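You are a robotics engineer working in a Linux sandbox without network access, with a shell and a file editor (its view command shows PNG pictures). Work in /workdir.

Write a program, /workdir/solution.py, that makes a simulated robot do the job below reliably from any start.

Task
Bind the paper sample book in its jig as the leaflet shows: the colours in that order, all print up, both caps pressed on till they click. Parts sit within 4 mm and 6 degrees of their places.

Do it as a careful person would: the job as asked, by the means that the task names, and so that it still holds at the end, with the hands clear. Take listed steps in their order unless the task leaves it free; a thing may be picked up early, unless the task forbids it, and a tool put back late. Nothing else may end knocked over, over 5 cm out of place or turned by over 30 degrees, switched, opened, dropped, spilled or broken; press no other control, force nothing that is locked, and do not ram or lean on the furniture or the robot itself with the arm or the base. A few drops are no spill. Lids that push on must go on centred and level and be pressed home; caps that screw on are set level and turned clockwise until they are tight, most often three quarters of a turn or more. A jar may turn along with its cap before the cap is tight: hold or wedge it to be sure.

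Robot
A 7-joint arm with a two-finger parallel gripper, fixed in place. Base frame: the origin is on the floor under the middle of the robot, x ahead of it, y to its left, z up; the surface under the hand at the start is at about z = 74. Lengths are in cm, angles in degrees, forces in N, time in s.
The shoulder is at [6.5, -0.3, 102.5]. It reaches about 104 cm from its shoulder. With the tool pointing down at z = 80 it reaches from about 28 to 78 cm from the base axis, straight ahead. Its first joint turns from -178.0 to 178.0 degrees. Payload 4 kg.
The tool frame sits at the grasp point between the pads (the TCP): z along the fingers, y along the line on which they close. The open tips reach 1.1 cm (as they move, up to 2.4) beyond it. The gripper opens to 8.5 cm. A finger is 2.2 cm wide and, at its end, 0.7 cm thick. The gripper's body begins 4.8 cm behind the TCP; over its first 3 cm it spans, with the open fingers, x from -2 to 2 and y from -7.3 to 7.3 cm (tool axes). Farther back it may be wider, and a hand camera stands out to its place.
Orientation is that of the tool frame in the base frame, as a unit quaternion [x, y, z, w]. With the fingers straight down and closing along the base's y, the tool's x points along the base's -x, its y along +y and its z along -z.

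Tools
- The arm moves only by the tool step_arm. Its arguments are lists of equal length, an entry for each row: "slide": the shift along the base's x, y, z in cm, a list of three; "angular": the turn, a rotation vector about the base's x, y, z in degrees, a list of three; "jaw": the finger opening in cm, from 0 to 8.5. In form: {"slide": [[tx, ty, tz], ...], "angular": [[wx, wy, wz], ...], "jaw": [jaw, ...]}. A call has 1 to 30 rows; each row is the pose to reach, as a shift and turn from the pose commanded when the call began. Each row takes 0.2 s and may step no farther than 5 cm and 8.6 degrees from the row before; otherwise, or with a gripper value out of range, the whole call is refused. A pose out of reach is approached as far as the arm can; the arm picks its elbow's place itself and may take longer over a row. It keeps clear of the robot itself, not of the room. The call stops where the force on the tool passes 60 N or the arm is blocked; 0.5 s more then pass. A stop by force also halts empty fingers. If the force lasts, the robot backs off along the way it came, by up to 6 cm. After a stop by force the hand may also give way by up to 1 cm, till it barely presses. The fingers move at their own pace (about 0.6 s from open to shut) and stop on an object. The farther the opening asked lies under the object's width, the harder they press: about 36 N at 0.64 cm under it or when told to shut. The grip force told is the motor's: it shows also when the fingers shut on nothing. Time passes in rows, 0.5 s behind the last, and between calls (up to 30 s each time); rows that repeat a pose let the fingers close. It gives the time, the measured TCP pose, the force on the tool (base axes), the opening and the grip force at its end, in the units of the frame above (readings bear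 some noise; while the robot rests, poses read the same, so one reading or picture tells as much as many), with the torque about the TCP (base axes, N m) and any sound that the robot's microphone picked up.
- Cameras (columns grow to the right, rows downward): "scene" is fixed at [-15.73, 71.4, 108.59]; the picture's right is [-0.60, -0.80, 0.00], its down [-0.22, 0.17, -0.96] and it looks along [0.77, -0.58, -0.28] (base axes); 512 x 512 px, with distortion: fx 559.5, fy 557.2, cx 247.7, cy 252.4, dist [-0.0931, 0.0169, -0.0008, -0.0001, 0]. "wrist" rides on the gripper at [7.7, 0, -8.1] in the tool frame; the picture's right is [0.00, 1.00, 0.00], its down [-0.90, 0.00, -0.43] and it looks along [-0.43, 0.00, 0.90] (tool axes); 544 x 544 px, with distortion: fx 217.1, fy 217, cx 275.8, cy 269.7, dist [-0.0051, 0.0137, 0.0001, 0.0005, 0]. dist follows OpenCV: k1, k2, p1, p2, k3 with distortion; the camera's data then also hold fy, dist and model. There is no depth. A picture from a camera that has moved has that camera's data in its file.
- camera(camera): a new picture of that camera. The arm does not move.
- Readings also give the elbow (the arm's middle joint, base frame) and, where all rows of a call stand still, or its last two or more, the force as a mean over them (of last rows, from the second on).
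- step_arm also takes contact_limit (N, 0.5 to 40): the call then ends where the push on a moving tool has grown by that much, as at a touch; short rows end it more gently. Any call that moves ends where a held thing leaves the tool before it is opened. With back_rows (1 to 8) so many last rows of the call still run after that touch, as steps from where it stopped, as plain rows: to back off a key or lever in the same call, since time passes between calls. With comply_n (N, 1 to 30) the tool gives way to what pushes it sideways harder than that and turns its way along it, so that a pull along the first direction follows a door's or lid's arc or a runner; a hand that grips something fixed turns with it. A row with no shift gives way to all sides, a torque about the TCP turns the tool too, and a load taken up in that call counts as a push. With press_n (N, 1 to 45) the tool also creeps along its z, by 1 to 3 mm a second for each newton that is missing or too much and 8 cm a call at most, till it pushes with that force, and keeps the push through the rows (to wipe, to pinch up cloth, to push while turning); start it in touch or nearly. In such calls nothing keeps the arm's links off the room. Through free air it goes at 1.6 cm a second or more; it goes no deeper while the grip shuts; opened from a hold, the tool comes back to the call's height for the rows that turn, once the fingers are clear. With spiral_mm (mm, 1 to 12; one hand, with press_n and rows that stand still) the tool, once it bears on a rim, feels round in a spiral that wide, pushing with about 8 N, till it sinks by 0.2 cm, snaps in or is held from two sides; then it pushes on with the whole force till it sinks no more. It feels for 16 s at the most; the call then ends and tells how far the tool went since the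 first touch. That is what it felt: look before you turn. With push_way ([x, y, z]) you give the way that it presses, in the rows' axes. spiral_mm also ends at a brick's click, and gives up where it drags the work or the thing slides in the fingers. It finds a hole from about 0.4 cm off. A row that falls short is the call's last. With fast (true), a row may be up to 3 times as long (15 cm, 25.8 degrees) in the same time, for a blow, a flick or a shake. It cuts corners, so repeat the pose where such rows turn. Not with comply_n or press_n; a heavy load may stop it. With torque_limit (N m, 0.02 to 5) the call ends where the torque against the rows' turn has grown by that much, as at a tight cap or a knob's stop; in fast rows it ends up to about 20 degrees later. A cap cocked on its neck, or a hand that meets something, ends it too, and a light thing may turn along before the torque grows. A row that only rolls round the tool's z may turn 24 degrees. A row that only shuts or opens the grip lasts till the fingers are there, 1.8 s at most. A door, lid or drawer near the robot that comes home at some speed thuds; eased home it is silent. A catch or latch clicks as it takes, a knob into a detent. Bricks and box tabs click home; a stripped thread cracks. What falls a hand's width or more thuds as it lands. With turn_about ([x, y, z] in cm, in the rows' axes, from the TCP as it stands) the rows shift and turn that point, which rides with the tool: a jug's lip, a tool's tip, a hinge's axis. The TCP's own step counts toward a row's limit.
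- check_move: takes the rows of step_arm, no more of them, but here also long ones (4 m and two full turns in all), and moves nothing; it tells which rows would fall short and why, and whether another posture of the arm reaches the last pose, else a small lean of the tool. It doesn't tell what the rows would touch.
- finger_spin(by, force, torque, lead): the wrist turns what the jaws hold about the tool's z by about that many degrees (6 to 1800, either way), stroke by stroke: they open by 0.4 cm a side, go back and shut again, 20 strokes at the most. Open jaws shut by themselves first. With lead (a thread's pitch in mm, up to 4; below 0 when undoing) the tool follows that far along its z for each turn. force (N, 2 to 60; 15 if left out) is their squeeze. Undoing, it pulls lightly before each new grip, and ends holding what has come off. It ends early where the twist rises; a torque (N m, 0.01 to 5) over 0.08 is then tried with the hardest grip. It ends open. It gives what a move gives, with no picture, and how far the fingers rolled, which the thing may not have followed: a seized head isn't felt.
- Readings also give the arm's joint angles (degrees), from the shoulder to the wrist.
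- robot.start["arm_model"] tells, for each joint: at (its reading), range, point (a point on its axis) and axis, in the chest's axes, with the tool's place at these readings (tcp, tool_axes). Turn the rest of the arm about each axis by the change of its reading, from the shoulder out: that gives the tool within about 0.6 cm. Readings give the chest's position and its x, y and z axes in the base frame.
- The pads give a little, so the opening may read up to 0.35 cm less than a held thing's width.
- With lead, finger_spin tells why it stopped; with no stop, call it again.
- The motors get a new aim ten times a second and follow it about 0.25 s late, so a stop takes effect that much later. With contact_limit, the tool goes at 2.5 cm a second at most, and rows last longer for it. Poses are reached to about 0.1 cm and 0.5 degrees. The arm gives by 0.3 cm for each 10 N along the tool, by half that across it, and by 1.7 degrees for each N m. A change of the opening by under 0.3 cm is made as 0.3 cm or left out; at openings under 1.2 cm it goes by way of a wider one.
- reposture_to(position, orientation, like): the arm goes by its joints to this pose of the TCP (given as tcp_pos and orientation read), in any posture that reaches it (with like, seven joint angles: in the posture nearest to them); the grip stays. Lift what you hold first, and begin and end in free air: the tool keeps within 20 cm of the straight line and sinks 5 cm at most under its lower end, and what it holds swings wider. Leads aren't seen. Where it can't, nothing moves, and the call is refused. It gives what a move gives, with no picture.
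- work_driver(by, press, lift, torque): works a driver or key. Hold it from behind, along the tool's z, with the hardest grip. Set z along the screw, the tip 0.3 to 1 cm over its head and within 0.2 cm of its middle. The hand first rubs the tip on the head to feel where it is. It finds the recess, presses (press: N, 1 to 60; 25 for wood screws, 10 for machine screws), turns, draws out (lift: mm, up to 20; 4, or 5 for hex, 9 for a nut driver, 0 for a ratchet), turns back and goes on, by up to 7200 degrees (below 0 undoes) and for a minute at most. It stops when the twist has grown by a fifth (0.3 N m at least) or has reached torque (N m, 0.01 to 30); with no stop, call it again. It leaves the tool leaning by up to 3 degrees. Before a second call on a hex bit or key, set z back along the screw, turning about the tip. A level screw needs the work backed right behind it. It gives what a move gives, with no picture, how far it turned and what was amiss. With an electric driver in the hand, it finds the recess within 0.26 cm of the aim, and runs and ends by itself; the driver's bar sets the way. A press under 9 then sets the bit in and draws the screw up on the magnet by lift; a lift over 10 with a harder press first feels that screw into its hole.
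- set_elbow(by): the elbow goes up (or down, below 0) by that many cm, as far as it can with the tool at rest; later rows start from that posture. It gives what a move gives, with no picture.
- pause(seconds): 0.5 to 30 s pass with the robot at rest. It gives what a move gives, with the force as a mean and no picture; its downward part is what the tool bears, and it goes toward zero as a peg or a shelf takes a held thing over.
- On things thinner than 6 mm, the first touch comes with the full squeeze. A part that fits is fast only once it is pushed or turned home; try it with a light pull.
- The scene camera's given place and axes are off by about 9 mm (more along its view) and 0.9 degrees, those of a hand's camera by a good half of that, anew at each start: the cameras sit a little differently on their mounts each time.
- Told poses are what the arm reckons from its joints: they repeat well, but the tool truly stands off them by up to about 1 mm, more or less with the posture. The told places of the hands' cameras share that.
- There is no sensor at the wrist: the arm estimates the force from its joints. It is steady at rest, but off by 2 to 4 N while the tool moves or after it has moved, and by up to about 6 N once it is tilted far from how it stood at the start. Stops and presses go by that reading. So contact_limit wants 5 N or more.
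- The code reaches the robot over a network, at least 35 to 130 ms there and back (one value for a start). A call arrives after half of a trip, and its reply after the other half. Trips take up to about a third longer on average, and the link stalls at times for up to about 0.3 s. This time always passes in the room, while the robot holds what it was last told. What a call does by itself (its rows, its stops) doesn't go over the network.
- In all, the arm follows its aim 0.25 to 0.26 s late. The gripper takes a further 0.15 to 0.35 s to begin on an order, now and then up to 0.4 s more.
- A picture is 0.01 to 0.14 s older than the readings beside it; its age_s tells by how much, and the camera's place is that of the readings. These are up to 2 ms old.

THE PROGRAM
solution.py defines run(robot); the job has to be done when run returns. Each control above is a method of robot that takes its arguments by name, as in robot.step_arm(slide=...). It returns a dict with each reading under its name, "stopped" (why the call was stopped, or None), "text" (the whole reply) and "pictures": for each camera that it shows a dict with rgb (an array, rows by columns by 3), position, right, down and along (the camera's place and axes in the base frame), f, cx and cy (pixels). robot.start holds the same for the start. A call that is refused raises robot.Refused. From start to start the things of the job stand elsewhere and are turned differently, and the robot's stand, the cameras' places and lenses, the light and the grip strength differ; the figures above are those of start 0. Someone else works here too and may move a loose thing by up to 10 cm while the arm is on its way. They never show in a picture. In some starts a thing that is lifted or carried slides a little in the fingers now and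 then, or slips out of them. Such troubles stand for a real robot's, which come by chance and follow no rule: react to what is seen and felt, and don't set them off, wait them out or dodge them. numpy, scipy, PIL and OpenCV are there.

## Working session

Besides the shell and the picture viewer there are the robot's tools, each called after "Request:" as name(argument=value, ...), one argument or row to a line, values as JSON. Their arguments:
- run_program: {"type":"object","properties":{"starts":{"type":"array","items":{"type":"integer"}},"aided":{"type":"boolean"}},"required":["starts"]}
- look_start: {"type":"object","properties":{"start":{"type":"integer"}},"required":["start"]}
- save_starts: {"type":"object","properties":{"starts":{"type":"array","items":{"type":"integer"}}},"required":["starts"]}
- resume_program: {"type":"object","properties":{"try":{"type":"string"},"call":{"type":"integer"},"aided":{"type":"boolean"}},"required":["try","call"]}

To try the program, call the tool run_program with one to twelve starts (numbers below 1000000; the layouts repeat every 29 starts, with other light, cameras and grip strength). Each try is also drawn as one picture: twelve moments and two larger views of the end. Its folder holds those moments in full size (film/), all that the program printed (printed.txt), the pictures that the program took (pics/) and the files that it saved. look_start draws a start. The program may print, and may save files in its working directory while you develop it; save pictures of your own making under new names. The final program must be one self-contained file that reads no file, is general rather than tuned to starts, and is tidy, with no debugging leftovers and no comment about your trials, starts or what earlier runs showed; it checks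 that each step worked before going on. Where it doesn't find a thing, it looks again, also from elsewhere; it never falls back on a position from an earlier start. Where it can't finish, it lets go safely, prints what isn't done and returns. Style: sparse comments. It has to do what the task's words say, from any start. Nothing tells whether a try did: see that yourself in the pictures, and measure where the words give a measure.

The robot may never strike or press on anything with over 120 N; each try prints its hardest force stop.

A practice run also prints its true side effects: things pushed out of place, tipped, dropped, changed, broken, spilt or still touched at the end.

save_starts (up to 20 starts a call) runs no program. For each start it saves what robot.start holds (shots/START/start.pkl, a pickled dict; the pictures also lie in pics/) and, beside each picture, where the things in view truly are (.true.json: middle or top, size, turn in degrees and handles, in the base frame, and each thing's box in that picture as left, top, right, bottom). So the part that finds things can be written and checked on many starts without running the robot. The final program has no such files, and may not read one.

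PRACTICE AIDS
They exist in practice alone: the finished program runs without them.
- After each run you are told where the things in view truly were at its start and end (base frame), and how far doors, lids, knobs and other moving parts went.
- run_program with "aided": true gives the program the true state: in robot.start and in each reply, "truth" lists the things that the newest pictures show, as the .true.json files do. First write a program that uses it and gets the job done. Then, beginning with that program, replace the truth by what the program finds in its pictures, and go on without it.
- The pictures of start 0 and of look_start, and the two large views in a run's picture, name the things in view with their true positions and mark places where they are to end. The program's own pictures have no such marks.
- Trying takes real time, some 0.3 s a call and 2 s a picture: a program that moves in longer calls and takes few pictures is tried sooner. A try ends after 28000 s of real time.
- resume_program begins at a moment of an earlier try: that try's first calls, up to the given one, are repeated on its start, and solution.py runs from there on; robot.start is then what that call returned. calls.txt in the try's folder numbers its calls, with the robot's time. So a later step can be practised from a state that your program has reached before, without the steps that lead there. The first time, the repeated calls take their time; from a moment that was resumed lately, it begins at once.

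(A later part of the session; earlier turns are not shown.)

```bash
cd /workdir; cat > tab.py <<'E'
import json,pickle,glob,os,numpy as np
for s in sorted(int(d) for d in os.listdir('shots')):
    th={}
    L=[]
    for c in ('scene','wrist'):
        for t in json.load(open(f'shots/{s}/pics/000_{c}.true.json'))['things']:
            k=(t['name'],tuple(t['centre']))
            if k not in th: th[k]=t
    st=pickle.load(open(f'shots/{s}/start.pkl','rb'))
    print('==',s,st['tcp_pos'],st['orientation'],st['joint angles'],'cam',st['pictures']['scene']['position'],st['pictures']['scene']['along'])
    print('   ','; '.join(f"{t['name'].replace(' sample pad','').replace('brass ','')} {t['centre']} {t['yaw']:.0f}" + (f" tilt{t['tilt']}" if t['tilt'] else '') for k,t in sorted(th.items())))
E
python3 tab.py
```

```text
== 0 [26.96, 37.22, 108.29] [-0.001, 1.0, 0.001, 0.0] [59.5, 15.9, -1.2, 81.0, 0.3, 83.1, 119.3] cam [-15.73  71.4  108.59] [ 0.7682 -0.5777 -0.2758]
    binding jig [53.5, 16.7, 76.3] -96; black title board [51.0, 39.0, 76.0] -45; blue [39.7, 50.3, 76.2] -45; binding post [62.3, 0.1, 79.0] -45; binding post [66.5, -4.2, 79.0] -45; post cap [67.0, 0.0, 75.8] 2; post cap [74.1, -21.8, 74.6] -100; green [77.1, 12.8, 76.2] -45; grey punched board [37.5, 25.5, 76.0] -45; orange [70.4, 6.1, 76.2] -45; pink [88.5, 1.5, 76.2] -45; purple [81.7, -5.2, 76.2] -45; red [44.3, 32.2, 76.2] -45; white [33.0, 43.6, 76.2] -45; yellow [26.2, 36.8, 76.2] -45
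== 1 [51.48, 9.08, 101.61] [0.001, 1.0, 0.0, 0.0] [-20.2, 31.4, -52.2, 82.3, 24.8, 78.3, 147.1] cam [-17.8   56.9  108.13] [ 0.857 -0.434 -0.278]
    binding jig [68.2, 18.9, 76.3] -137; black title board [54.5, 35.4, 76.0] -45; blue [43.2, 46.7, 76.2] -45; binding post [65.8, -3.5, 79.0] -45; binding post [70.1, -7.7, 79.0] -45; post cap [75.2, -6.3, 75.8] 166; post cap [77.7, -17.6, 75.8] 138; green [80.7, 9.3, 76.2] -45; grey punched board [41.1, 22.0, 76.0] -45; orange [74.0, 2.5, 76.2] -45; pink [92.0, -2.1, 76.2] -45; purple [85.3, -8.8, 76.2] -45; red [47.8, 28.7, 76.2] -45; sample book board [60.9, 15.6, 74.9] -45; white [36.5, 40.0, 76.2] -45; yellow [29.8, 33.3, 76.2] -45
== 2 [41.73, 19.28, 101.98] [0.0, 1.0, 0.0, 0.0] [-0.6, 19.2, -39.1, 93.0, 12.6, 72.3, 139.2] cam [-21.92  57.28 107.53] [ 0.8979 -0.3521 -0.2642]
    binding jig [65.0, 32.2, 76.2] -134 tilt1; black title board [54.5, 42.5, 76.0] -45; blue [43.2, 53.8, 76.2] -45; binding post [65.8, 3.6, 79.0] -45; binding post [70.1, -0.6, 79.0] -45; post cap [60.1, 1.4, 75.8] 48; green [80.7, 16.3, 76.2] -45; grey punched board [41.1, 29.1, 76.0] -45; orange [74.0, 9.6, 76.2] -45; pink [92.0, 5.0, 76.2] -45; purple [85.3, -1.7, 76.2] -45; red [47.8, 35.8, 76.2] -45; sample book board [60.9, 22.7, 74.9] -45; white [36.5, 47.1, 76.2] -45; yellow [29.8, 40.4, 76.2] -45
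== 3 [31.21, 33.8, 107.17] [0.0, 1.0, 0.001, 0.001] [52.4, 15.3, -0.9, 83.8, 0.3, 80.9, 126.6] cam [-24.36  48.51 123.33] [ 0.84   -0.2046 -0.5025]
    binding jig [58.2, 32.5, 76.3] 40; black title board [51.0, 46.0, 76.0] -45; blue [39.7, 57.3, 76.2] -45; binding post [62.3, 7.1, 79.0] -45; binding post [66.5, 2.9, 79.0] -45; post cap [54.1, 14.8, 75.8] -93; post cap [74.7, 29.8, 75.8] 155; green [77.1, 19.9, 76.2] -45; grey punched board [37.5, 32.6, 76.0] -45; orange [70.4, 13.2, 76.2] -45; pink [88.5, 8.6, 76.2] -45; purple [81.7, 1.8, 76.2] -45; red [44.3, 39.3, 76.2] -45; sample book board [57.3, 26.2, 74.9] -45; white [33.0, 50.6, 76.2] -45; yellow [26.2, 43.9, 76.2] -45
== 4 [43.59, -1.04, 106.73] [0.0, 1.0, 0.0, 0.001] [121.1, -40.9, 78.1, 94.0, 40.1, 94.7, 137.3] cam [-29.29  53.97 106.44] [ 0.9303 -0.2742 -0.2436]
    binding jig [63.1, 31.2, 76.3] 90; black title board [51.0, 46.0, 76.0] -45; blue [39.7, 57.3, 76.2] -45; binding post [62.3, 7.1, 79.0] -45; binding post [66.5, 2.9, 79.0] -45; post cap [52.8, 15.6, 75.8] 170; post cap [63.6, -2.3, 75.8] 81; green [77.1, 19.9, 76.2] -45; grey punched board [37.5, 32.6, 76.0] -45; orange [70.4, 13.2, 76.2] -45; pink [88.5, 8.6, 76.2] -45; purple [81.7, 1.8, 76.2] -45; red [44.3, 39.3, 76.2] -45; sample book board [57.3, 26.2, 74.9] -45; white [33.0, 50.6, 76.2] -45; yellow [26.2, 43.9, 76.2] -45
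== 5 [30.87, 34.03, 109.48] [-0.001, 1.0, 0.0, 0.0] [54.3, 14.9, 0.9, 80.0, -0.2, 85.1, 126.6] cam [-33.05  63.86 110.83] [ 0.9008 -0.306  -0.3081]
    binding jig [57.9, 38.7, 76.3] -151; black title board [43.9, 53.1, 76.0] -45; blue [32.6, 64.4, 76.2] -45; binding post [55.2, 14.2, 79.0] -45; binding post [59.5, 10.0, 79.0] -45; post cap [34.3, 23.8, 74.6] -106 tilt180; post cap [61.5, -2.7, 74.8] 121 tilt86; green [70.1, 26.9, 76.2] -45; grey punched board [30.5, 39.7, 76.0] -45; orange [63.4, 20.2, 76.2] -45; pink [81.4, 15.6, 76.2] -45; purple [74.7, 8.9, 76.2] -45; red [37.2, 46.4, 76.2] -45; sample book board [50.3, 33.3, 74.9] -45; white [25.9, 57.7, 76.2] -45; yellow [19.2, 51.0, 76.2] -45
== 6 [29.01, 35.64, 105.68] [0.0, 1.0, 0.0, 0.0] [53.8, 16.2, -4.3, 85.3, 1.2, 78.5, 121.8] cam [-57.87  62.39 118.84] [ 0.926  -0.2455 -0.2868]
    binding jig [59.8, 30.1, 76.3] 11; black title board [54.5, 49.6, 76.0] -45; blue [43.2, 60.9, 76.2] -45; binding post [65.8, 10.7, 79.0] -45; binding post [70.1, 6.4, 79.0] -45; post cap [74.7, -9.9, 74.6] -45 tilt180; post cap [84.7, -10.9, 74.8] 43 tilt88; green [80.7, 23.4, 76.2] -45; grey punched board [41.1, 36.1, 76.0] -45; orange [74.0, 16.7, 76.2] -45; pink [92.0, 12.1, 76.2] -45; purple [85.3, 5.4, 76.2] -45; red [47.8, 42.9, 76.2] -45; sample book board [60.9, 29.8, 74.9] -45; white [36.5, 54.2, 76.2] -45; yellow [29.8, 47.4, 76.2] -45
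== 7 [43.37, 1.51, 106.88] [0.0, 1.0, 0.0, 0.0] [124.3, -39.3, 79.4, 94.0, 38.6, 93.7, 134.9] cam [-23.08  45.12 119.28] [ 0.8873 -0.212  -0.4096]
    binding jig [60.4, 24.3, 76.3] -167; black title board [54.5, 42.5, 76.0] -45; blue [43.2, 53.8, 76.2] -45; binding post [65.8, 3.6, 79.0] -45; binding post [70.1, -0.6, 79.0] -45; post cap [62.0, 8.8, 75.8] 62; post cap [76.7, -0.3, 75.8] 0; green [80.7, 16.3, 76.2] -45; grey punched board [41.1, 29.1, 76.0] -45; orange [74.0, 9.6, 76.2] -45; pink [92.0, 5.0, 76.2] -45; purple [85.3, -1.7, 76.2] -45; red [47.8, 35.8, 76.2] -45; sample book board [60.9, 22.7, 74.9] -45; white [36.5, 47.1, 76.2] -45; yellow [29.8, 40.4, 76.2] -45
== 8 [16.1, 44.0, 104.7] [0.0, 1.0, 0.0, 0.0] [76.4, 20.0, -0.7, 81.7, 0.3, 78.3, 102.8] cam [-40.39  31.05 122.96] [ 0.9103  0.0897 -0.4042]
    binding jig [47.7, 23.3, 76.3] -133; black title board [43.9, 53.1, 76.0] -45; blue [32.6, 64.4, 76.2] -45; binding post [55.2, 14.2, 79.0] -45; binding post [59.5, 10.0, 79.0] -45; post cap [57.0, 4.1, 75.8] -54; post cap [79.0, 29.4, 74.8] -51 tilt90; green [70.1, 26.9, 76.2] -45; grey punched board [30.5, 39.7, 76.0] -45; orange [63.4, 20.2, 76.2] -45; pink [81.4, 15.6, 76.2] -45; purple [74.7, 8.9, 76.2] -45; red [37.2, 46.4, 76.2] -45; white [25.9, 57.7, 76.2] -45; yellow [19.2, 51.0, 76.2] -45
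== 9 [32.5, 35.73, 101.2] [0.001, 1.0, 0.0, 0.0] [53.3, 20.3, 0.1, 87.8, -0.1, 71.9, 126.7] cam [-27.01  47.52 113.49] [ 0.9073 -0.2019 -0.3688]
    binding jig [68.5, 29.1, 76.2] -136 tilt1; black title board [51.0, 46.0, 76.0] -45; blue [39.7, 57.3, 76.2] -45; binding post [62.3, 7.1, 79.0] -45; binding post [66.5, 2.9, 79.0] -45; post cap [48.5, 15.3, 75.8] 10; post cap [52.8, 18.0, 75.8] 138; green [77.1, 19.9, 76.2] -45; grey punched board [37.5, 32.6, 76.0] -45; orange [70.4, 13.2, 76.2] -45; pink [88.5, 8.6, 76.2] -45; purple [81.7, 1.8, 76.2] -45; red [44.3, 39.3, 76.2] -45; sample book board [57.3, 26.2, 74.9] -45; white [33.0, 50.6, 76.2] -45; yellow [26.2, 43.9, 76.2] -45
== 10 [11.63, 40.71, 108.71] [0.0, 1.0, 0.001, -0.001] [78.9, 13.7, -3.9, 83.2, 0.8, 83.2, 97.3] cam [-33.41  45.29 129.88] [ 0.8452 -0.1136 -0.5223]
    binding jig [46.1, 27.2, 76.3] 8; black title board [43.9, 53.1, 76.0] -45; blue [32.6, 64.4, 76.2] -45; binding post [55.2, 14.2, 79.0] -45; binding post [59.5, 10.0, 79.0] -45; post cap [50.7, 11.4, 75.8] -139; post cap [68.4, -4.8, 75.8] -41; green [70.1, 26.9, 76.2] -45; grey punched board [30.5, 39.7, 76.0] -45; orange [63.4, 20.2, 76.2] -45; pink [81.4, 15.6, 76.2] -45; purple [74.7, 8.9, 76.2] -45; red [37.2, 46.4, 76.2] -45; white [25.9, 57.7, 76.2] -45; yellow [19.2, 51.0, 76.2] -45
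== 11 [42.2, 0.45, 108.4] [0.001, 1.0, 0.0, 0.001] [120.0, -36.9, 77.6, 93.6, 36.1, 94.4, 137.9] cam [-27.18  73.07 121.94] [ 0.7576 -0.471  -0.4518]
    binding jig [40.2, 23.3, 76.3] -90; black title board [40.4, 49.6, 76.0] -45; blue [29.1, 60.9, 76.2] -45; binding post [51.7, 10.7, 79.0] -45; binding post [55.9, 6.4, 79.0] -45; post cap [64.9, -8.1, 75.8] -14; post cap [74.8, -6.7, 74.8] -122 tilt90; green [66.5, 23.4, 76.2] -45; grey punched board [26.9, 36.1, 76.0] -45; orange [59.8, 16.7, 76.2] -45; pink [77.9, 12.1, 76.2] -45; purple [71.1, 5.4, 76.2] -45; red [33.7, 42.9, 76.2] -45; white [22.3, 54.2, 76.2] -45; yellow [15.6, 47.4, 76.2] -45
== 12 [30.75, 40.95, 100.04] [0.0, 1.0, -0.001, 0.0] [58.1, 25.3, -1.0, 82.4, 0.4, 72.4, 120.9] cam [-23.76  66.26 108.99] [ 0.8852 -0.3707 -0.2811]
    binding jig [67.8, 32.7, 76.2] -123 tilt1; black title board [51.0, 46.0, 76.0] -45; blue [39.7, 57.3, 76.2] -45; binding post [62.3, 7.1, 79.0] -45; binding post [66.5, 2.9, 79.0] -45; post cap [62.5, -1.4, 75.8] 67; post cap [63.5, 19.7, 75.8] -54; green [77.1, 19.9, 76.2] -45; grey punched board [37.5, 32.6, 76.0] -45; orange [70.4, 13.2, 76.2] -45; pink [88.5, 8.6, 76.2] -45; purple [81.7, 1.8, 76.2] -45; red [44.3, 39.3, 76.2] -45; sample book board [57.3, 26.2, 74.9] -45; white [33.0, 50.6, 76.2] -45; yellow [26.2, 43.9, 76.2] -45
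== 13 [45.22, -8.31, 103.89] [0.0, 1.0, 0.0, 0.0] [15.2, 14.6, 35.4, 93.2, -8.8, 75.0, -158.4] cam [-22.32  60.33 111.77] [ 0.8395 -0.4355 -0.3249]
    binding jig [54.0, 15.8, 76.3] 63; black title board [47.4, 35.4, 76.0] -45; blue [36.1, 46.7, 76.2] -45; binding post [58.8, -3.5, 79.0] -45; binding post [63.0, -7.7, 79.0] -45; post cap [62.9, -14.1, 75.8] -55; post cap [66.1, -11.2, 75.8] 96; green [73.6, 9.3, 76.2] -45; grey punched board [34.0, 22.0, 76.0] -45; orange [66.9, 2.5, 76.2] -45; pink [84.9, -2.1, 76.2] -45; purple [78.2, -8.8, 76.2] -45; red [40.7, 28.7, 76.2] -45; sample book board [53.8, 15.6, 74.9] -45; white [29.4, 40.0, 76.2] -45; yellow [22.7, 33.3, 76.2] -45
== 14 [17.62, 41.28, 101.79] [0.0, 1.0, 0.0, 0.0] [74.2, 18.0, 0.1, 90.0, 0.0, 72.0, 105.9] cam [-84.27 104.59 125.96] [ 0.8579 -0.4557 -0.2375]
    address label [15.1, 79.5, 81.6] -45; binding jig [67.1, 34.3, 76.3] 86; black title board [51.0, 46.0, 76.0] -45; blue [39.7, 57.3, 76.2] -45; binding post [62.3, 7.1, 79.0] -45; binding post [66.5, 2.9, 79.0] -45; post cap [66.4, 9.1, 75.8] -50; post cap [92.7, 12.4, 75.8] 40; green [77.1, 19.9, 76.2] -45; grey punched board [37.5, 32.6, 76.0] -45; orange [70.4, 13.2, 76.2] -45; pink [88.5, 8.6, 76.2] -45; purple [81.7, 1.8, 76.2] -45; red [44.3, 39.3, 76.2] -45; white [33.0, 50.6, 76.2] -45; yellow [26.2, 43.9, 76.2] -45
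== 15 [45.99, -0.51, 110.11] [0.001, 1.0, -0.001, 0.0] [-46.7, 25.5, -71.8, 81.4, 24.3, 90.2, 156.7] cam [-15.04  75.19 106.46] [ 0.7596 -0.6045 -0.2399]
    binding jig [54.4, 9.6, 76.3] 137; black title board [54.5, 42.5, 76.0] -45; blue [43.2, 53.8, 76.2] -45; binding post [65.8, 3.6, 79.0] -45; binding post [70.1, -0.6, 79.0] -45; post cap [63.9, 18.5, 75.8] -158; post cap [77.7, -18.0, 74.6] 139; green [80.7, 16.3, 76.2] -45; grey punched board [41.1, 29.1, 76.0] -45; orange [74.0, 9.6, 76.2] -45; pink [92.0, 5.0, 76.2] -45; purple [85.3, -1.7, 76.2] -45; red [47.8, 35.8, 76.2] -45; sample book board [60.9, 22.7, 74.9] -45; white [36.5, 47.1, 76.2] -45; yellow [29.8, 40.4, 76.2] -45
== 16 [44.67, 33.61, 104.03] [0.0, 1.0, 0.0, 0.0] [37.3, 28.8, -6.1, 69.4, 3.0, 81.9, 136.9] cam [-35.37  45.75 118.18] [ 0.8941 -0.2128 -0.3941]
    binding jig [44.4, 18.4, 76.3] 53; black title board [43.9, 46.0, 76.0] -45; blue [32.6, 57.3, 76.2] -45; binding post [55.2, 7.1, 79.0] -45; binding post [59.5, 2.9, 79.0] -45; post cap [56.4, -6.4, 74.6] 138 tilt180; post cap [72.7, -12.2, 74.6] 100; green [70.1, 19.9, 76.2] -45; grey punched board [30.5, 32.6, 76.0] -45; orange [63.4, 13.2, 76.2] -45; pink [81.4, 8.6, 76.2] -45; purple [74.7, 1.8, 76.2] -45; red [37.2, 39.3, 76.2] -45; sample book board [50.3, 26.2, 74.9] -45; white [25.9, 50.6, 76.2] -45; yellow [19.2, 43.9, 76.2] -45
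== 17 [45.96, 0.02, 104.97] [0.002, 1.0, 0.001, -0.001] [-48.4, 44.8, -96.4, 89.3, 44.6, 95.0, 134.3] cam [-17.03  -2.04 130.31] [ 0.8287  0.2822 -0.4834]
    binding jig [62.5, 9.6, 76.3] 42; black title board [58.1, 39.0, 76.0] -45; blue [46.7, 50.3, 76.2] -45; binding post [69.4, 0.1, 79.0] -45; binding post [73.6, -4.2, 79.0] -45; post cap [69.5, 5.6, 75.8] -76; post cap [85.4, -9.3, 75.8] -27; green [84.2, 12.8, 76.2] -45; grey punched board [44.6, 25.5, 76.0] -45; orange [77.5, 6.1, 76.2] -45; pink [95.5, 1.5, 76.2] -45; purple [88.8, -5.2, 76.2] -45; red [51.3, 32.2, 76.2] -45; sample book board [64.4, 19.2, 74.9] -45; white [40.0, 43.6, 76.2] -45; yellow [33.3, 36.8, 76.2] -45
== 18 [29.31, 31.67, 107.37] [-0.001, 1.0, -0.001, -0.001] [52.9, 11.6, -0.7, 88.3, 0.2, 80.3, 126.5] cam [-22.69  43.03 109.75] [ 0.9154 -0.2709 -0.2976]
    binding jig [67.7, 24.8, 76.2] 34 tilt1; black title board [54.5, 35.4, 76.0] -45; blue [43.2, 46.7, 76.2] -45; binding post [65.8, -3.5, 79.0] -45; binding post [70.1, -7.7, 79.0] -45; post cap [70.4, -15.1, 75.8] -138; post cap [74.7, -9.2, 75.8] -65; green [80.7, 9.3, 76.2] -45; grey punched board [41.1, 22.0, 76.0] -45; orange [74.0, 2.5, 76.2] -45; pink [92.0, -2.1, 76.2] -45; purple [85.3, -8.8, 76.2] -45; red [47.8, 28.7, 76.2] -45; white [36.5, 40.0, 76.2] -45; yellow [29.8, 33.3, 76.2] -45
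== 19 [26.0, 38.04, 102.1] [-0.002, 1.0, 0.001, 0.001] [62.1, 17.9, -0.1, 89.7, 0.0, 72.3, 118.0] cam [ 20.31 -58.47 127.89] [ 0.2996  0.8372 -0.4576]
    binding jig [42.3, 17.5, 76.3] -42; black title board [40.4, 42.5, 76.0] -45; blue [29.1, 53.8, 76.2] -45; binding post [51.7, 3.6, 79.0] -45; binding post [55.9, -0.6, 79.0] -45; post cap [46.2, 3.7, 75.8] -146; post cap [67.2, -14.0, 75.8] -108; green [66.5, 16.3, 76.2] -45; grey punched board [26.9, 29.1, 76.0] -45; orange [59.8, 9.6, 76.2] -45; pink [77.9, 5.0, 76.2] -45; purple [71.1, -1.7, 76.2] -45; red [33.7, 35.8, 76.2] -45; sample book board [46.7, 22.7, 74.9] -45; white [22.3, 47.1, 76.2] -45; yellow [15.6, 40.4, 76.2] -45
== 20 [20.1, 41.35, 106.97] [0.0, 1.0, 0.0, 0.0] [69.9, 17.5, -1.5, 81.1, 0.5, 81.4, 108.6] cam [-37.82  38.88 111.69] [ 0.9483 -0.0892 -0.3046]
    binding jig [46.4, 27.0, 76.3] 63; black title board [43.9, 46.0, 76.0] -45; blue [32.6, 57.3, 76.2] -45; binding post [55.2, 7.1, 79.0] -45; binding post [59.5, 2.9, 79.0] -45; post cap [51.8, 4.8, 75.8] 109; post cap [58.1, -3.9, 75.8] -137; green [70.1, 19.9, 76.2] -45; grey punched board [30.5, 32.6, 76.0] -45; orange [63.4, 13.2, 76.2] -45; pink [81.4, 8.6, 76.2] -45; purple [74.7, 1.8, 76.2] -45; red [37.2, 39.3, 76.2] -45; white [25.9, 50.6, 76.2] -45; yellow [19.2, 43.9, 76.2] -45
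== 21 [45.05, 9.39, 105.67] [0.0, 1.0, 0.001, 0.0] [-30.5, 24.7, -65.2, 88.1, 22.5, 81.6, 144.1] cam [-11.95  76.62 126.02] [ 0.6785 -0.5517 -0.4851]
    binding jig [53.5, 17.4, 76.3] 58; black title board [51.0, 46.0, 76.0] -45; blue [39.7, 57.3, 76.2] -45; binding post [62.3, 7.1, 79.0] -45; binding post [66.5, 2.9, 79.0] -45; post cap [64.1, 11.2, 75.8] -133; post cap [77.4, -9.1, 75.8] 3; green [77.1, 19.9, 76.2] -45; grey punched board [37.5, 32.6, 76.0] -45; orange [70.4, 13.2, 76.2] -45; pink [88.5, 8.6, 76.2] -45; purple [81.7, 1.8, 76.2] -45; red [44.3, 39.3, 76.2] -45; sample book board [57.3, 26.2, 74.9] -45; white [33.0, 50.6, 76.2] -45; yellow [26.2, 43.9, 76.2] -45
== 22 [41.12, 17.39, 103.25] [0.0, 1.0, 0.0, 0.0] [-2.3, 16.1, -37.1, 93.8, 10.1, 73.5, 143.4] cam [-19.47  54.31 123.5 ] [ 0.8286 -0.3142 -0.4634]
    binding jig [56.6, 22.3, 76.3] -150; black title board [54.5, 42.5, 76.0] -45; blue [43.2, 53.8, 76.2] -45; binding post [65.8, 3.6, 79.0] -45; binding post [70.1, -0.6, 79.0] -45; post cap [60.7, 9.8, 75.8] -125; post cap [84.4, -9.4, 75.8] -31; green [80.7, 16.3, 76.2] -45; grey punched board [41.1, 29.1, 76.0] -45; orange [74.0, 9.6, 76.2] -45; pink [92.0, 5.0, 76.2] -45; purple [85.3, -1.7, 76.2] -45; red [47.8, 35.8, 76.2] -45; sample book board [60.9, 22.7, 74.9] -45; white [36.5, 47.1, 76.2] -45; yellow [29.8, 40.4, 76.2] -45
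== 23 [33.23, 32.94, 104.88] [0.0, 1.0, 0.0, 0.0] [50.8, 16.7, 0.8, 86.1, -0.2, 77.3, 130.0] cam [-31.18  43.01 123.49] [ 0.8556 -0.2291 -0.4642]
    binding jig [50.6, 15.4, 76.3] -130; black title board [43.9, 39.0, 76.0] -45; blue [32.6, 50.3, 76.2] -45; binding post [55.2, 0.1, 79.0] -45; binding post [59.5, -4.2, 79.0] -45; post cap [55.1, -4.0, 75.8] -45; post cap [65.7, -17.6, 75.8] -130; green [70.1, 12.8, 76.2] -45; grey punched board [30.5, 25.5, 76.0] -45; orange [63.4, 6.1, 76.2] -45; pink [81.4, 1.5, 76.2] -45; purple [74.7, -5.2, 76.2] -45; red [37.2, 32.2, 76.2] -45; sample book board [50.3, 19.2, 74.9] -45; white [25.9, 43.6, 76.2] -45; yellow [19.2, 36.8, 76.2] -45
== 24 [39.39, 23.7, 110.6] [0.0, 1.0, 0.0, 0.0] [27.7, 13.6, -9.9, 80.1, 2.3, 86.5, 142.5] cam [-23.93  66.79 110.23] [ 0.8205 -0.4866 -0.3001]
    binding jig [47.7, 20.6, 76.3] -115; black title board [47.4, 42.5, 76.0] -45; blue [36.1, 53.8, 76.2] -45; binding post [58.8, 3.6, 79.0] -45; binding post [63.0, -0.6, 79.0] -45; post cap [56.9, 10.3, 75.8] 113; post cap [64.2, 4.9, 75.8] 63; green [73.6, 16.3, 76.2] -45; grey punched board [34.0, 29.1, 76.0] -45; orange [66.9, 9.6, 76.2] -45; pink [84.9, 5.0, 76.2] -45; purple [78.2, -1.7, 76.2] -45; red [40.7, 35.8, 76.2] -45; sample book board [53.8, 22.7, 74.9] -45; white [29.4, 47.1, 76.2] -45; yellow [22.7, 40.4, 76.2] -45
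== 25 [41.64, 19.48, 100.66] [0.0, 1.0, 0.0, 0.0] [3.1, 19.0, -34.2, 94.8, 11.3, 69.7, 140.2] cam [-28.43  46.61 120.94] [ 0.8728 -0.2292 -0.4309]
    binding jig [62.0, 27.1, 76.3] 29; black title board [47.4, 42.5, 76.0] -45; blue [36.1, 53.8, 76.2] -45; binding post [58.8, 3.6, 79.0] -45; binding post [63.0, -0.6, 79.0] -45; post cap [57.8, 13.6, 75.8] 124; post cap [59.5, -4.0, 75.8] 139; green [73.6, 16.3, 76.2] -45; grey punched board [34.0, 29.1, 76.0] -45; orange [66.9, 9.6, 76.2] -45; pink [84.9, 5.0, 76.2] -45; purple [78.2, -1.7, 76.2] -45; red [40.7, 35.8, 76.2] -45; sample book board [53.8, 22.7, 74.9] -45; white [29.4, 47.1, 76.2] -45; yellow [22.7, 40.4, 76.2] -45
== 26 [42.79, 16.88, 110.36] [0.0, 1.0, 0.0, 0.0] [2.7, 14.7, -29.2, 80.9, 7.1, 86.2, 148.4] cam [-69.94  27.83 115.02] [ 0.9731 -0.0542 -0.2238]
    binding jig [48.9, 14.1, 76.3] 52; black title board [47.4, 35.4, 76.0] -45; blue [36.1, 46.7, 76.2] -45; binding post [58.8, -3.5, 79.0] -45; binding post [63.0, -7.7, 79.0] -45; post cap [59.6, -11.0, 75.8] -173; post cap [86.3, 4.9, 75.8] 19; green [73.6, 9.3, 76.2] -45; grey punched board [34.0, 22.0, 76.0] -45; orange [66.9, 2.5, 76.2] -45; pink [84.9, -2.1, 76.2] -45; purple [78.2, -8.8, 76.2] -45; red [40.7, 28.7, 76.2] -45; sample book board [53.8, 15.6, 74.9] -45; white [29.4, 40.0, 76.2] -45; yellow [22.7, 33.3, 76.2] -45
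== 27 [45.73, -4.98, 109.18] [-0.002, 1.0, 0.0, 0.001] [120.7, -43.3, 77.8, 86.0, 43.1, 101.2, 143.3] cam [ -6.85  83.3  122.19] [ 0.5976 -0.6672 -0.4447]
    binding jig [53.2, 20.2, 76.3] -133; black title board [47.4, 42.5, 76.0] -45; blue [36.1, 53.8, 76.2] -45; binding post [58.8, 3.6, 79.0] -45; binding post [63.0, -0.6, 79.0] -45; post cap [57.3, 0.6, 75.8] 24; post cap [69.9, -17.3, 74.6] -135; green [73.6, 16.3, 76.2] -45; grey punched board [34.0, 29.1, 76.0] -45; orange [66.9, 9.6, 76.2] -45; pink [84.9, 5.0, 76.2] -45; purple [78.2, -1.7, 76.2] -45; red [40.7, 35.8, 76.2] -45; white [29.4, 47.1, 76.2] -45; yellow [22.7, 40.4, 76.2] -45
== 28 [45.72, -4.94, 103.01] [0.001, 1.0, 0.0, 0.0] [120.4, -47.6, 79.8, 95.2, 46.8, 94.0, 138.8] cam [-34.51  36.1  108.39] [ 0.9542 -0.1451 -0.2616]
    binding jig [49.9, 10.3, 76.3] -49; black title board [47.4, 35.4, 76.0] -45; blue [36.1, 46.7, 76.2] -45; binding post [58.8, -3.5, 79.0] -45; binding post [63.0, -7.7, 79.0] -45; post cap [51.8, -5.9, 74.8] -43 tilt86; post cap [84.9, 6.3, 75.8] 21; green [73.6, 9.3, 76.2] -45; grey punched board [34.0, 22.0, 76.0] -45; orange [66.9, 2.5, 76.2] -45; pink [84.9, -2.1, 76.2] -45; purple [78.2, -8.8, 76.2] -45; red [40.7, 28.7, 76.2] -45; sample book board [53.8, 15.6, 74.9] -45; white [29.4, 40.0, 76.2] -45; yellow [22.7, 33.3, 76.2] -45
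== 29 [31.03, 33.97, 107.6] [0.0, 1.0, 0.001, 0.0] [50.9, 15.3, -3.4, 83.0, 0.9, 81.6, 125.7] cam [-24.38  48.62 122.4 ] [ 0.844  -0.2954 -0.4476]
    binding jig [53.5, 16.7, 76.3] -96; black title board [51.0, 39.0, 76.0] -45; blue [39.7, 50.3, 76.2] -45; binding post [62.3, 0.1, 79.0] -45; binding post [66.5, -4.2, 79.0] -45; post cap [67.0, 0.0, 75.8] 2; post cap [74.1, -21.8, 74.6] -100; green [77.1, 12.8, 76.2] -45; grey punched board [37.5, 25.5, 76.0] -45; orange [70.4, 6.1, 76.2] -45; pink [88.5, 1.5, 76.2] -45; purple [81.7, -5.2, 76.2] -45; red [44.3, 32.2, 76.2] -45; sample book board [57.3, 19.2, 74.9] -45; white [33.0, 43.6, 76.2] -45; yellow [26.2, 36.8, 76.2] -45
== 30 [45.94, 2.84, 110.29] [0.0, 1.0, 0.001, 0.001] [-44.3, 34.7, -88.0, 81.0, 34.9, 96.2, 141.1] cam [-18.7   48.92 119.04] [ 0.8471 -0.334  -0.4133]
    binding jig [68.2, 18.9, 76.3] -137; black title board [54.5, 35.4, 76.0] -45; blue [43.2, 46.7, 76.2] -45; binding post [65.8, -3.5, 79.0] -45; binding post [70.1, -7.7, 79.0] -45; post cap [75.2, -6.3, 75.8] 166; post cap [77.7, -17.6, 75.8] 138; green [80.7, 9.3, 76.2] -45; grey punched board [41.1, 22.0, 76.0] -45; orange [74.0, 2.5, 76.2] -45; pink [92.0, -2.1, 76.2] -45; purple [85.3, -8.8, 76.2] -45; red [47.8, 28.7, 76.2] -45; sample book board [60.9, 15.6, 74.9] -45; white [36.5, 40.0, 76.2] -45; yellow [29.8, 33.3, 76.2] -45
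== 31 [43.98, 13.33, 103.67] [0.0, 1.0, 0.0, -0.001] [-23.0, 24.5, -61.6, 90.8, 21.8, 77.9, 138.9] cam [-49.32  69.9  131.72] [ 0.8515 -0.358  -0.3832]
    binding jig [65.0, 32.2, 76.2] -134 tilt1; black title board [54.5, 42.5, 76.0] -45; blue [43.2, 53.8, 76.2] -45; binding post [65.8, 3.6, 79.0] -45; binding post [70.1, -0.6, 79.0] -45; post cap [60.1, 1.4, 75.8] 48; green [80.7, 16.3, 76.2] -45; grey punched board [41.1, 29.1, 76.0] -45; orange [74.0, 9.6, 76.2] -45; pink [92.0, 5.0, 76.2] -45; purple [85.3, -1.7, 76.2] -45; red [47.8, 35.8, 76.2] -45; sample book board [60.9, 22.7, 74.9] -45; white [36.5, 47.1, 76.2] -45; yellow [29.8, 40.4, 76.2] -45
== 58 [43.24, -15.56, 108.69] [0.0, 1.0, 0.0, 0.0] [-1.6, 12.9, 27.5, 85.3, -6.0, 83.2, -150.8] cam [-24.24  55.01 116.36] [ 0.8356 -0.4028 -0.3735]
    binding jig [53.5, 16.7, 76.3] -96; black title board [51.0, 39.0, 76.0] -45; blue [39.7, 50.3, 76.2] -45; binding post [62.3, 0.1, 79.0] -45; binding post [66.5, -4.2, 79.0] -45; post cap [67.0, 0.0, 75.8] 2; post cap [74.1, -21.8, 74.6] -100; green [77.1, 12.8, 76.2] -45; grey punched board [37.5, 25.5, 76.0] -45; orange [70.4, 6.1, 76.2] -45; pink [88.5, 1.5, 76.2] -45; purple [81.7, -5.2, 76.2] -45; red [44.3, 32.2, 76.2] -45; white [33.0, 43.6, 76.2] -45; yellow [26.2, 36.8, 76.2] -45
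```

```bash
cd /workdir; mkdir -p v; cat > mont.py <<'E'
import sys,cv2,numpy as np
def mont(files,out,cols=4,scale=1.0,labels=None):
    ims=[cv2.imread(f) if isinstance(f,str) else f for f in files]
    ims=[cv2.resize(i,None,fx=scale,fy=scale,interpolation=cv2.INTER_CUBIC if scale>1 else cv2.INTER_AREA) for i in ims]
    h=max(i.shape[0] for i in ims);w=max(i.shape[1] for i in ims)
    rows=(len(ims)+cols-1)//cols
    M=np.zeros((rows*h,cols*w,3),np.uint8)
    for k,i in enumerate(ims):
        i=i.copy()
        if labels: cv2.putText(i,str(labels[k]),(5,20),0,0.7,(0,255,255),2)
        M[k//cols*h:k//cols*h+i.shape[0],k%cols*w:k%cols*w+i.shape[1]]=i
    cv2.imwrite(out,M)
E
python3 -c "
from mont import *
S=list(range(0,12))
mont([f'shots/{s}/pics/000_scene.png' for s in S],'v/a.png',4,0.95,S)
"
```

```text
(no output)
```

View /workdir/v/a.png

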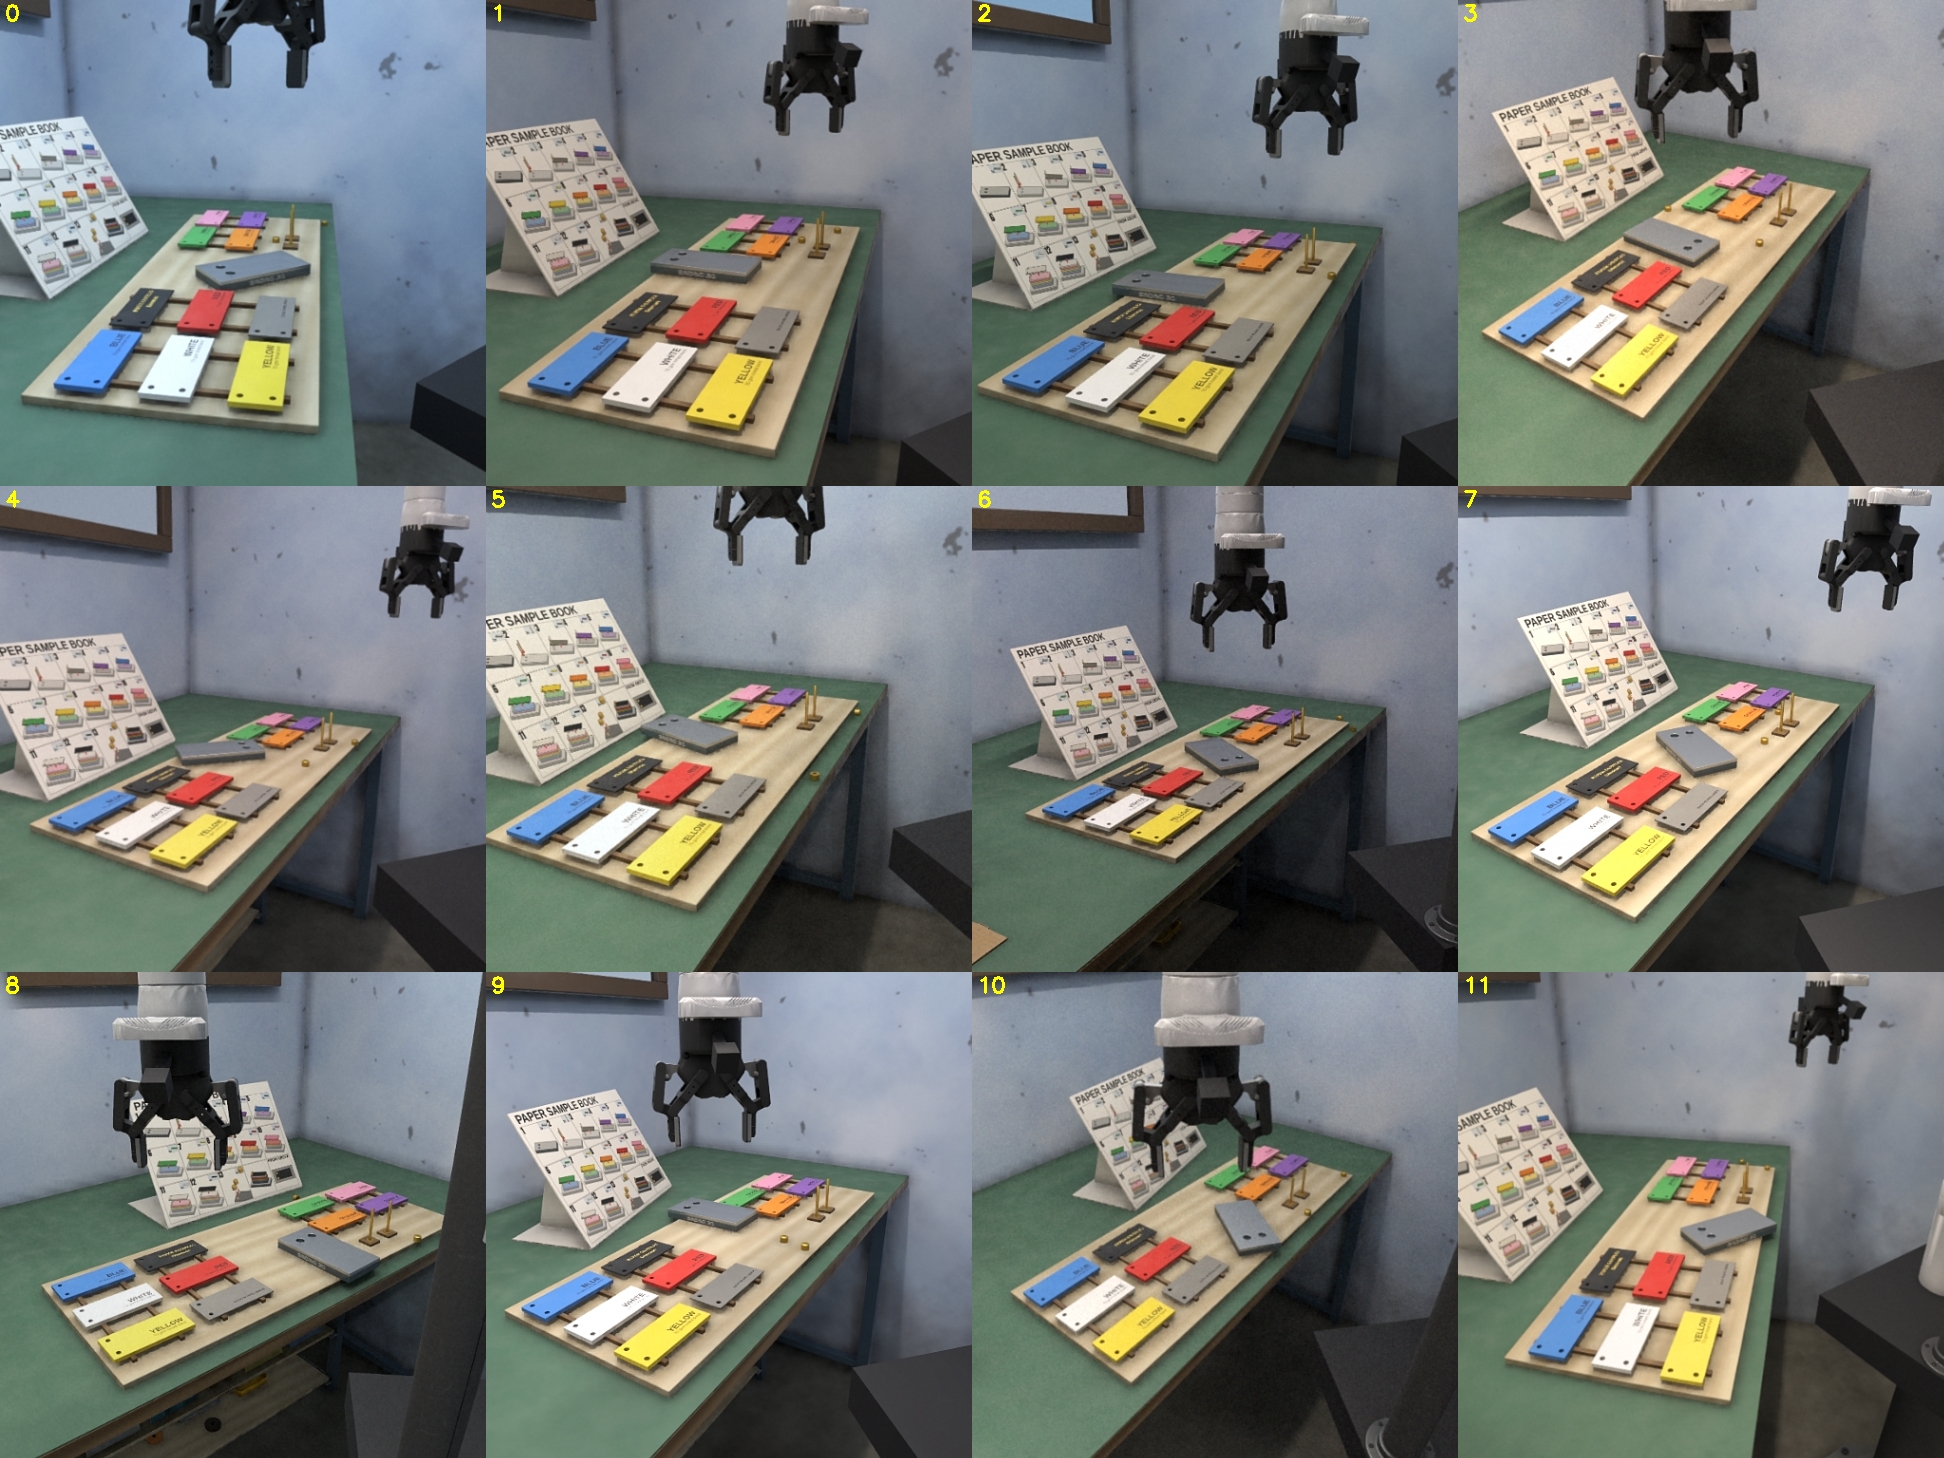

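```bash
cd /workdir; cat > base.py <<'E'
import numpy as np, cv2, pickle, time
from scipy.spatial.transform import Rotation as Rot

def down(yaw, tilt=0.0):
    """Tool pointing down; its -x (the way the camera looks) points along yaw."""
    return Rot.from_euler('z', yaw, degrees=True) * Rot.from_euler('y', 180 - tilt, degrees=True)

class Arm:
    def __init__(s, robot):
        s.r = robot; s.last = robot.start
        s.p = np.array(robot.start['tcp_pos'], float); s.R = Rot.from_quat(robot.start['orientation']); s.jaw = 8.5
        s.n = 0
    def sync(s):
        s.p = np.array(s.last['tcp_pos'], float); s.R = Rot.from_quat(s.last['orientation'])
    def go(s, p=None, R=None, jaw=None, step=4.0, hold=1, **kw):
        p = s.p if p is None else np.array(p, float); R = s.R if R is None else R
        jaw = s.jaw if jaw is None else jaw
        d = p - s.p; w = (R * s.R.inv()).as_rotvec(degrees=True)
        n = max(1, int(np.ceil(max(np.linalg.norm(d) / step, np.linalg.norm(w) / 8.0))))
        if n + hold > 30:
            s.go(s.p + d / 2, Rot.from_rotvec(w / 2, degrees=True) * s.R, jaw, step, 0, **kw)
            return s.go(p, R, jaw, step, hold, **kw)
        fr = [(i + 1) / n for i in range(n)] + [1.0] * hold
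        s.last = s.r.step_arm(slide=[(d * f).tolist() for f in fr], angular=[(w * f).tolist() for f in fr], jaw=[jaw] * len(fr), **kw)
        s.p, s.R, s.jaw = p, R, jaw
        if s.last['stopped']:
            print('stopped', s.last['stopped']); s.sync()
        return s.last
    def snap(s, cam='wrist', name=None):
        r = s.r.camera(camera=cam)
        s.n += 1
        pickle.dump(r, open(f'snap_{name or s.n}.pkl', 'wb'))
        return r
E
cat base.py > solution.py; cat >> solution.py <<'E'

def run(robot):
    a = Arm(robot)
    T = {t['name']: t for t in robot.start['truth']}
    print(robot.start['truth'])
    B = np.array(T['red sample pad']['centre']) + [13.05, -13.05, 0]
    u = np.array([1, -1, 0]) / 2**.5; v = np.array([1, 1, 0]) / 2**.5
    def at(x, y, z): 
        q = B + x * u + y * v; q[2] = z; return q
    r = a.go(at(0, -10, 105), down(45))
    print(r.keys(), r['text'], r['pictures'].keys())
    r = a.snap(); print(r.keys(), r['text'])
    r = a.go(at(0, 5, 103), down(45, 20)); print(r['text']); a.snap()
    r = a.go(at(0, 15, 100), down(45, 20)); print(r['text']); a.snap()
    r = a.go(at(-8, 20, 98), down(45, 20)); print(r['text']); a.snap()
    r = a.go(at(8, 20, 98), down(45, 20)); print(r['text']); a.snap()
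    r = a.go(at(0, 0, 100), down(45, 0)); print(r['text']); a.snap()
    r = a.go(at(0, 0, 100), down(45, -25)); print(r['text']); a.snap()
    r = a.go(at(0, 0, 88), down(45, 0)); print(r['text']); a.snap()
E
```

```text
(no output)
```

Request:
run_program(
  starts=[3],
  aided=true,
)

```text
start 3: the program ran to its end; ended at 16 s after 16 calls; force stops 0; side effects: none; picture: runs/004_start3/film.png
truly, at the start (base frame, cm): binding jig middle [58.2, 32.5, 76.3], turned 40.0 degrees; grey punched board middle [37.5, 32.6, 76.0], turned -45.0 degrees; purple sample pad middle [81.7, 1.8, 76.2], turned -45.0 degrees; blue sample pad middle [39.7, 57.3, 76.2], turned -45.0 degrees; green sample pad middle [77.1, 19.9, 76.2], turned -45.0 degrees; yellow sample pad middle [26.2, 43.9, 76.2], turned -45.0 degrees; orange sample pad middle [70.4, 13.2, 76.2], turned -45.0 degrees; red sample pad middle [44.3, 39.3, 76.2], turned -45.0 degrees; pink sample pad middle [88.5, 8.6, 76.2], turned -45.0 degrees; white sample pad middle [33.0, 50.6, 76.2], turned -45.0 degrees; black title board middle [51.0, 46.0, 76.0], turned -45.0 degrees; brass binding post middle [62.3, 7.1, 79.0], turned -45.0 degrees; brass binding post middle [66.5, 2.9, 79.0], turned -45.0 degrees; brass post cap middle [74.7, 29.8, 75.8], turned 155.0 degrees; brass post cap middle [54.1, 14.8, 75.8], turned -93.0 degrees; sample book board middle [57.3, 26.2, 74.9], turned -45.0 degrees
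truly, at the end (base frame, cm): binding jig middle [58.2, 32.5, 76.3], turned 40.0 degrees; grey punched board middle [37.5, 32.6, 76.0], turned -45.0 degrees; purple sample pad middle [81.7, 1.8, 76.2], turned -45.0 degrees; blue sample pad middle [39.7, 57.3, 76.2], turned -45.0 degrees; green sample pad middle [77.1, 19.9, 76.2], turned -45.0 degrees; yellow sample pad middle [26.2, 43.9, 76.2], turned -45.0 degrees; orange sample pad middle [70.4, 13.2, 76.2], turned -45.0 degrees; red sample pad middle [44.3, 39.3, 76.2], turned -45.0 degrees; pink sample pad middle [88.5, 8.6, 76.2], turned -45.0 degrees; white sample pad middle [33.0, 50.6, 76.2], turned -45.0 degrees; black title board middle [51.0, 46.0, 76.0], turned -45.0 degrees; brass binding post middle [62.3, 7.1, 79.0], turned -45.0 degrees; brass binding post middle [66.5, 2.9, 79.0], turned -45.0 degrees; brass post cap middle [74.7, 29.8, 75.8], turned 155.0 degrees; brass post cap middle [54.1, 14.8, 75.8], turned -93.0 degrees; sample book board middle [57.3, 26.2, 74.9], turned -45.0 degrees
.02, 102.48]
chest axes: [[1.0, 0.0001, 0.0], [-0.0001, 1.0, 0.0], [0.0, 0.0, 1.0]]
t: 7.4
tcp_pos: [65.84, 45.99, 98.03]
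orientation: [-0.375, 0.91, 0.066, 0.162]
contact_force: [-0.9, -0.4, 1.4]
moment: [-0.06, -0.03, 0.05]
gripper_width: 8.53
grip_force: 0.1
joint angles: [22.5, 61.0, -57.8, 37.3, 51.2, 76.1, 171.1]
elbow: [40.1, 13.19, 123.4]
joints allow a turn about the tool's z of: [360.0, 0.0]
chest position: [-0.01, -0.02, 102.48]
chest axes: [[1.0, 0.0001, 0.0], [-0.0001, 1.0, 0.0], [0.0, 0.0, 1.0]]
t: 9.8
tcp_pos: [70.87, 40.94, 97.96]
orientation: [-0.377, 0.91, 0.066, 0.161]
contact_force: [-1.7, 1.7, 0.5]
moment: [-0.31, -0.12, -0.17]
gripper_width: 8.53
grip_force: 0.1
joint angles: [18.1, 73.0, -102.1, 30.0, 93.3, 90.7, 175.7]
elbow: [44.5, 11.21, 115.42]
out of reach, approached as far as the arm can: row 3 (row 3: joint 7 at its end (1 is at the shoulder); short by 2.4 cm and 0.0 degrees)
joints allow a turn about the tool's z of: [350.0, 0.0]
chest position: [-0.01, -0.02, 102.48]
chest axes: [[1.0, 0.0, 0.0], [0.0, 1.0, 0.0], [0.0, 0.0, 1.0]]
t: 11.9
tcp_pos: [51.08, 32.41, 99.98]
orientation: [-0.38, 0.925, -0.002, 0.003]
contact_force: [-0.4, 0.4, 1.0]
moment: [-0.15, 0.02, 0.14]
gripper_width: 8.53
grip_force: 0.1
joint angles: [6.9, 62.1, -92.4, 63.5, 65.9, 104.0, 150.8]
elbow: [42.81, 3.2, 122.82]
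joints allow a turn about the tool's z of: [360.0, -20.0]
chest position: [-0.01, -0.02, 102.48]
chest axes: [[1.0, 0.0, 0.0], [0.0, 1.0, 0.0], [0.0, 0.0, 1.0]]
t: 13.7
tcp_pos: [51.01, 32.43, 100.02]
orientation: [-0.377, 0.911, -0.065, -0.155]
contact_force: [-0.4, -0.7, 0.2]
moment: [-0.1, -0.07, -0.07]
gripper_width: 8.53
grip_force: 0.0
joint angles: [27.3, 59.4, -47.0, 30.3, 38.0, 117.5, 175.3]
elbow: [38.3, 15.8, 124.31]
out of reach, approached as far as the arm can: row 4 (row 4: joint 6, 7 at its end (1 is at the shoulder); short by 0.1 cm and 6.0 degrees)
joints allow a turn about the tool's z of: [360.0, 0.0]
chest position: [-0.01, -0.02, 102.48]
chest axes: [[1.0, 0.0, 0.0], [0.0, 1.0, 0.0], [0.0, 0.0, 1.0]]
t: 15.5
tcp_pos: [51.03, 32.45, 87.99]
orientation: [-0.381, 0.923, 0.02, 0.046]
contact_force: [-0.4, -0.7, 1.1]
moment: [0.07, -0.01, 0.0]
gripper_width: 8.53
grip_force: 0.2
joint angles: [1.9, 58.9, -71.5, 82.8, 59.1, 73.3, 148.1]
elbow: [41.71, 0.2, 124.68]
joints allow a turn about the tool's z of: [360.0, -30.0]
chest position: [-0.01, -0.02, 102.48]
chest axes: [[1.0, 0.0, 0.0], [0.0, 1.0, 0.0], [0.0, 0.0, 1.0]]
```

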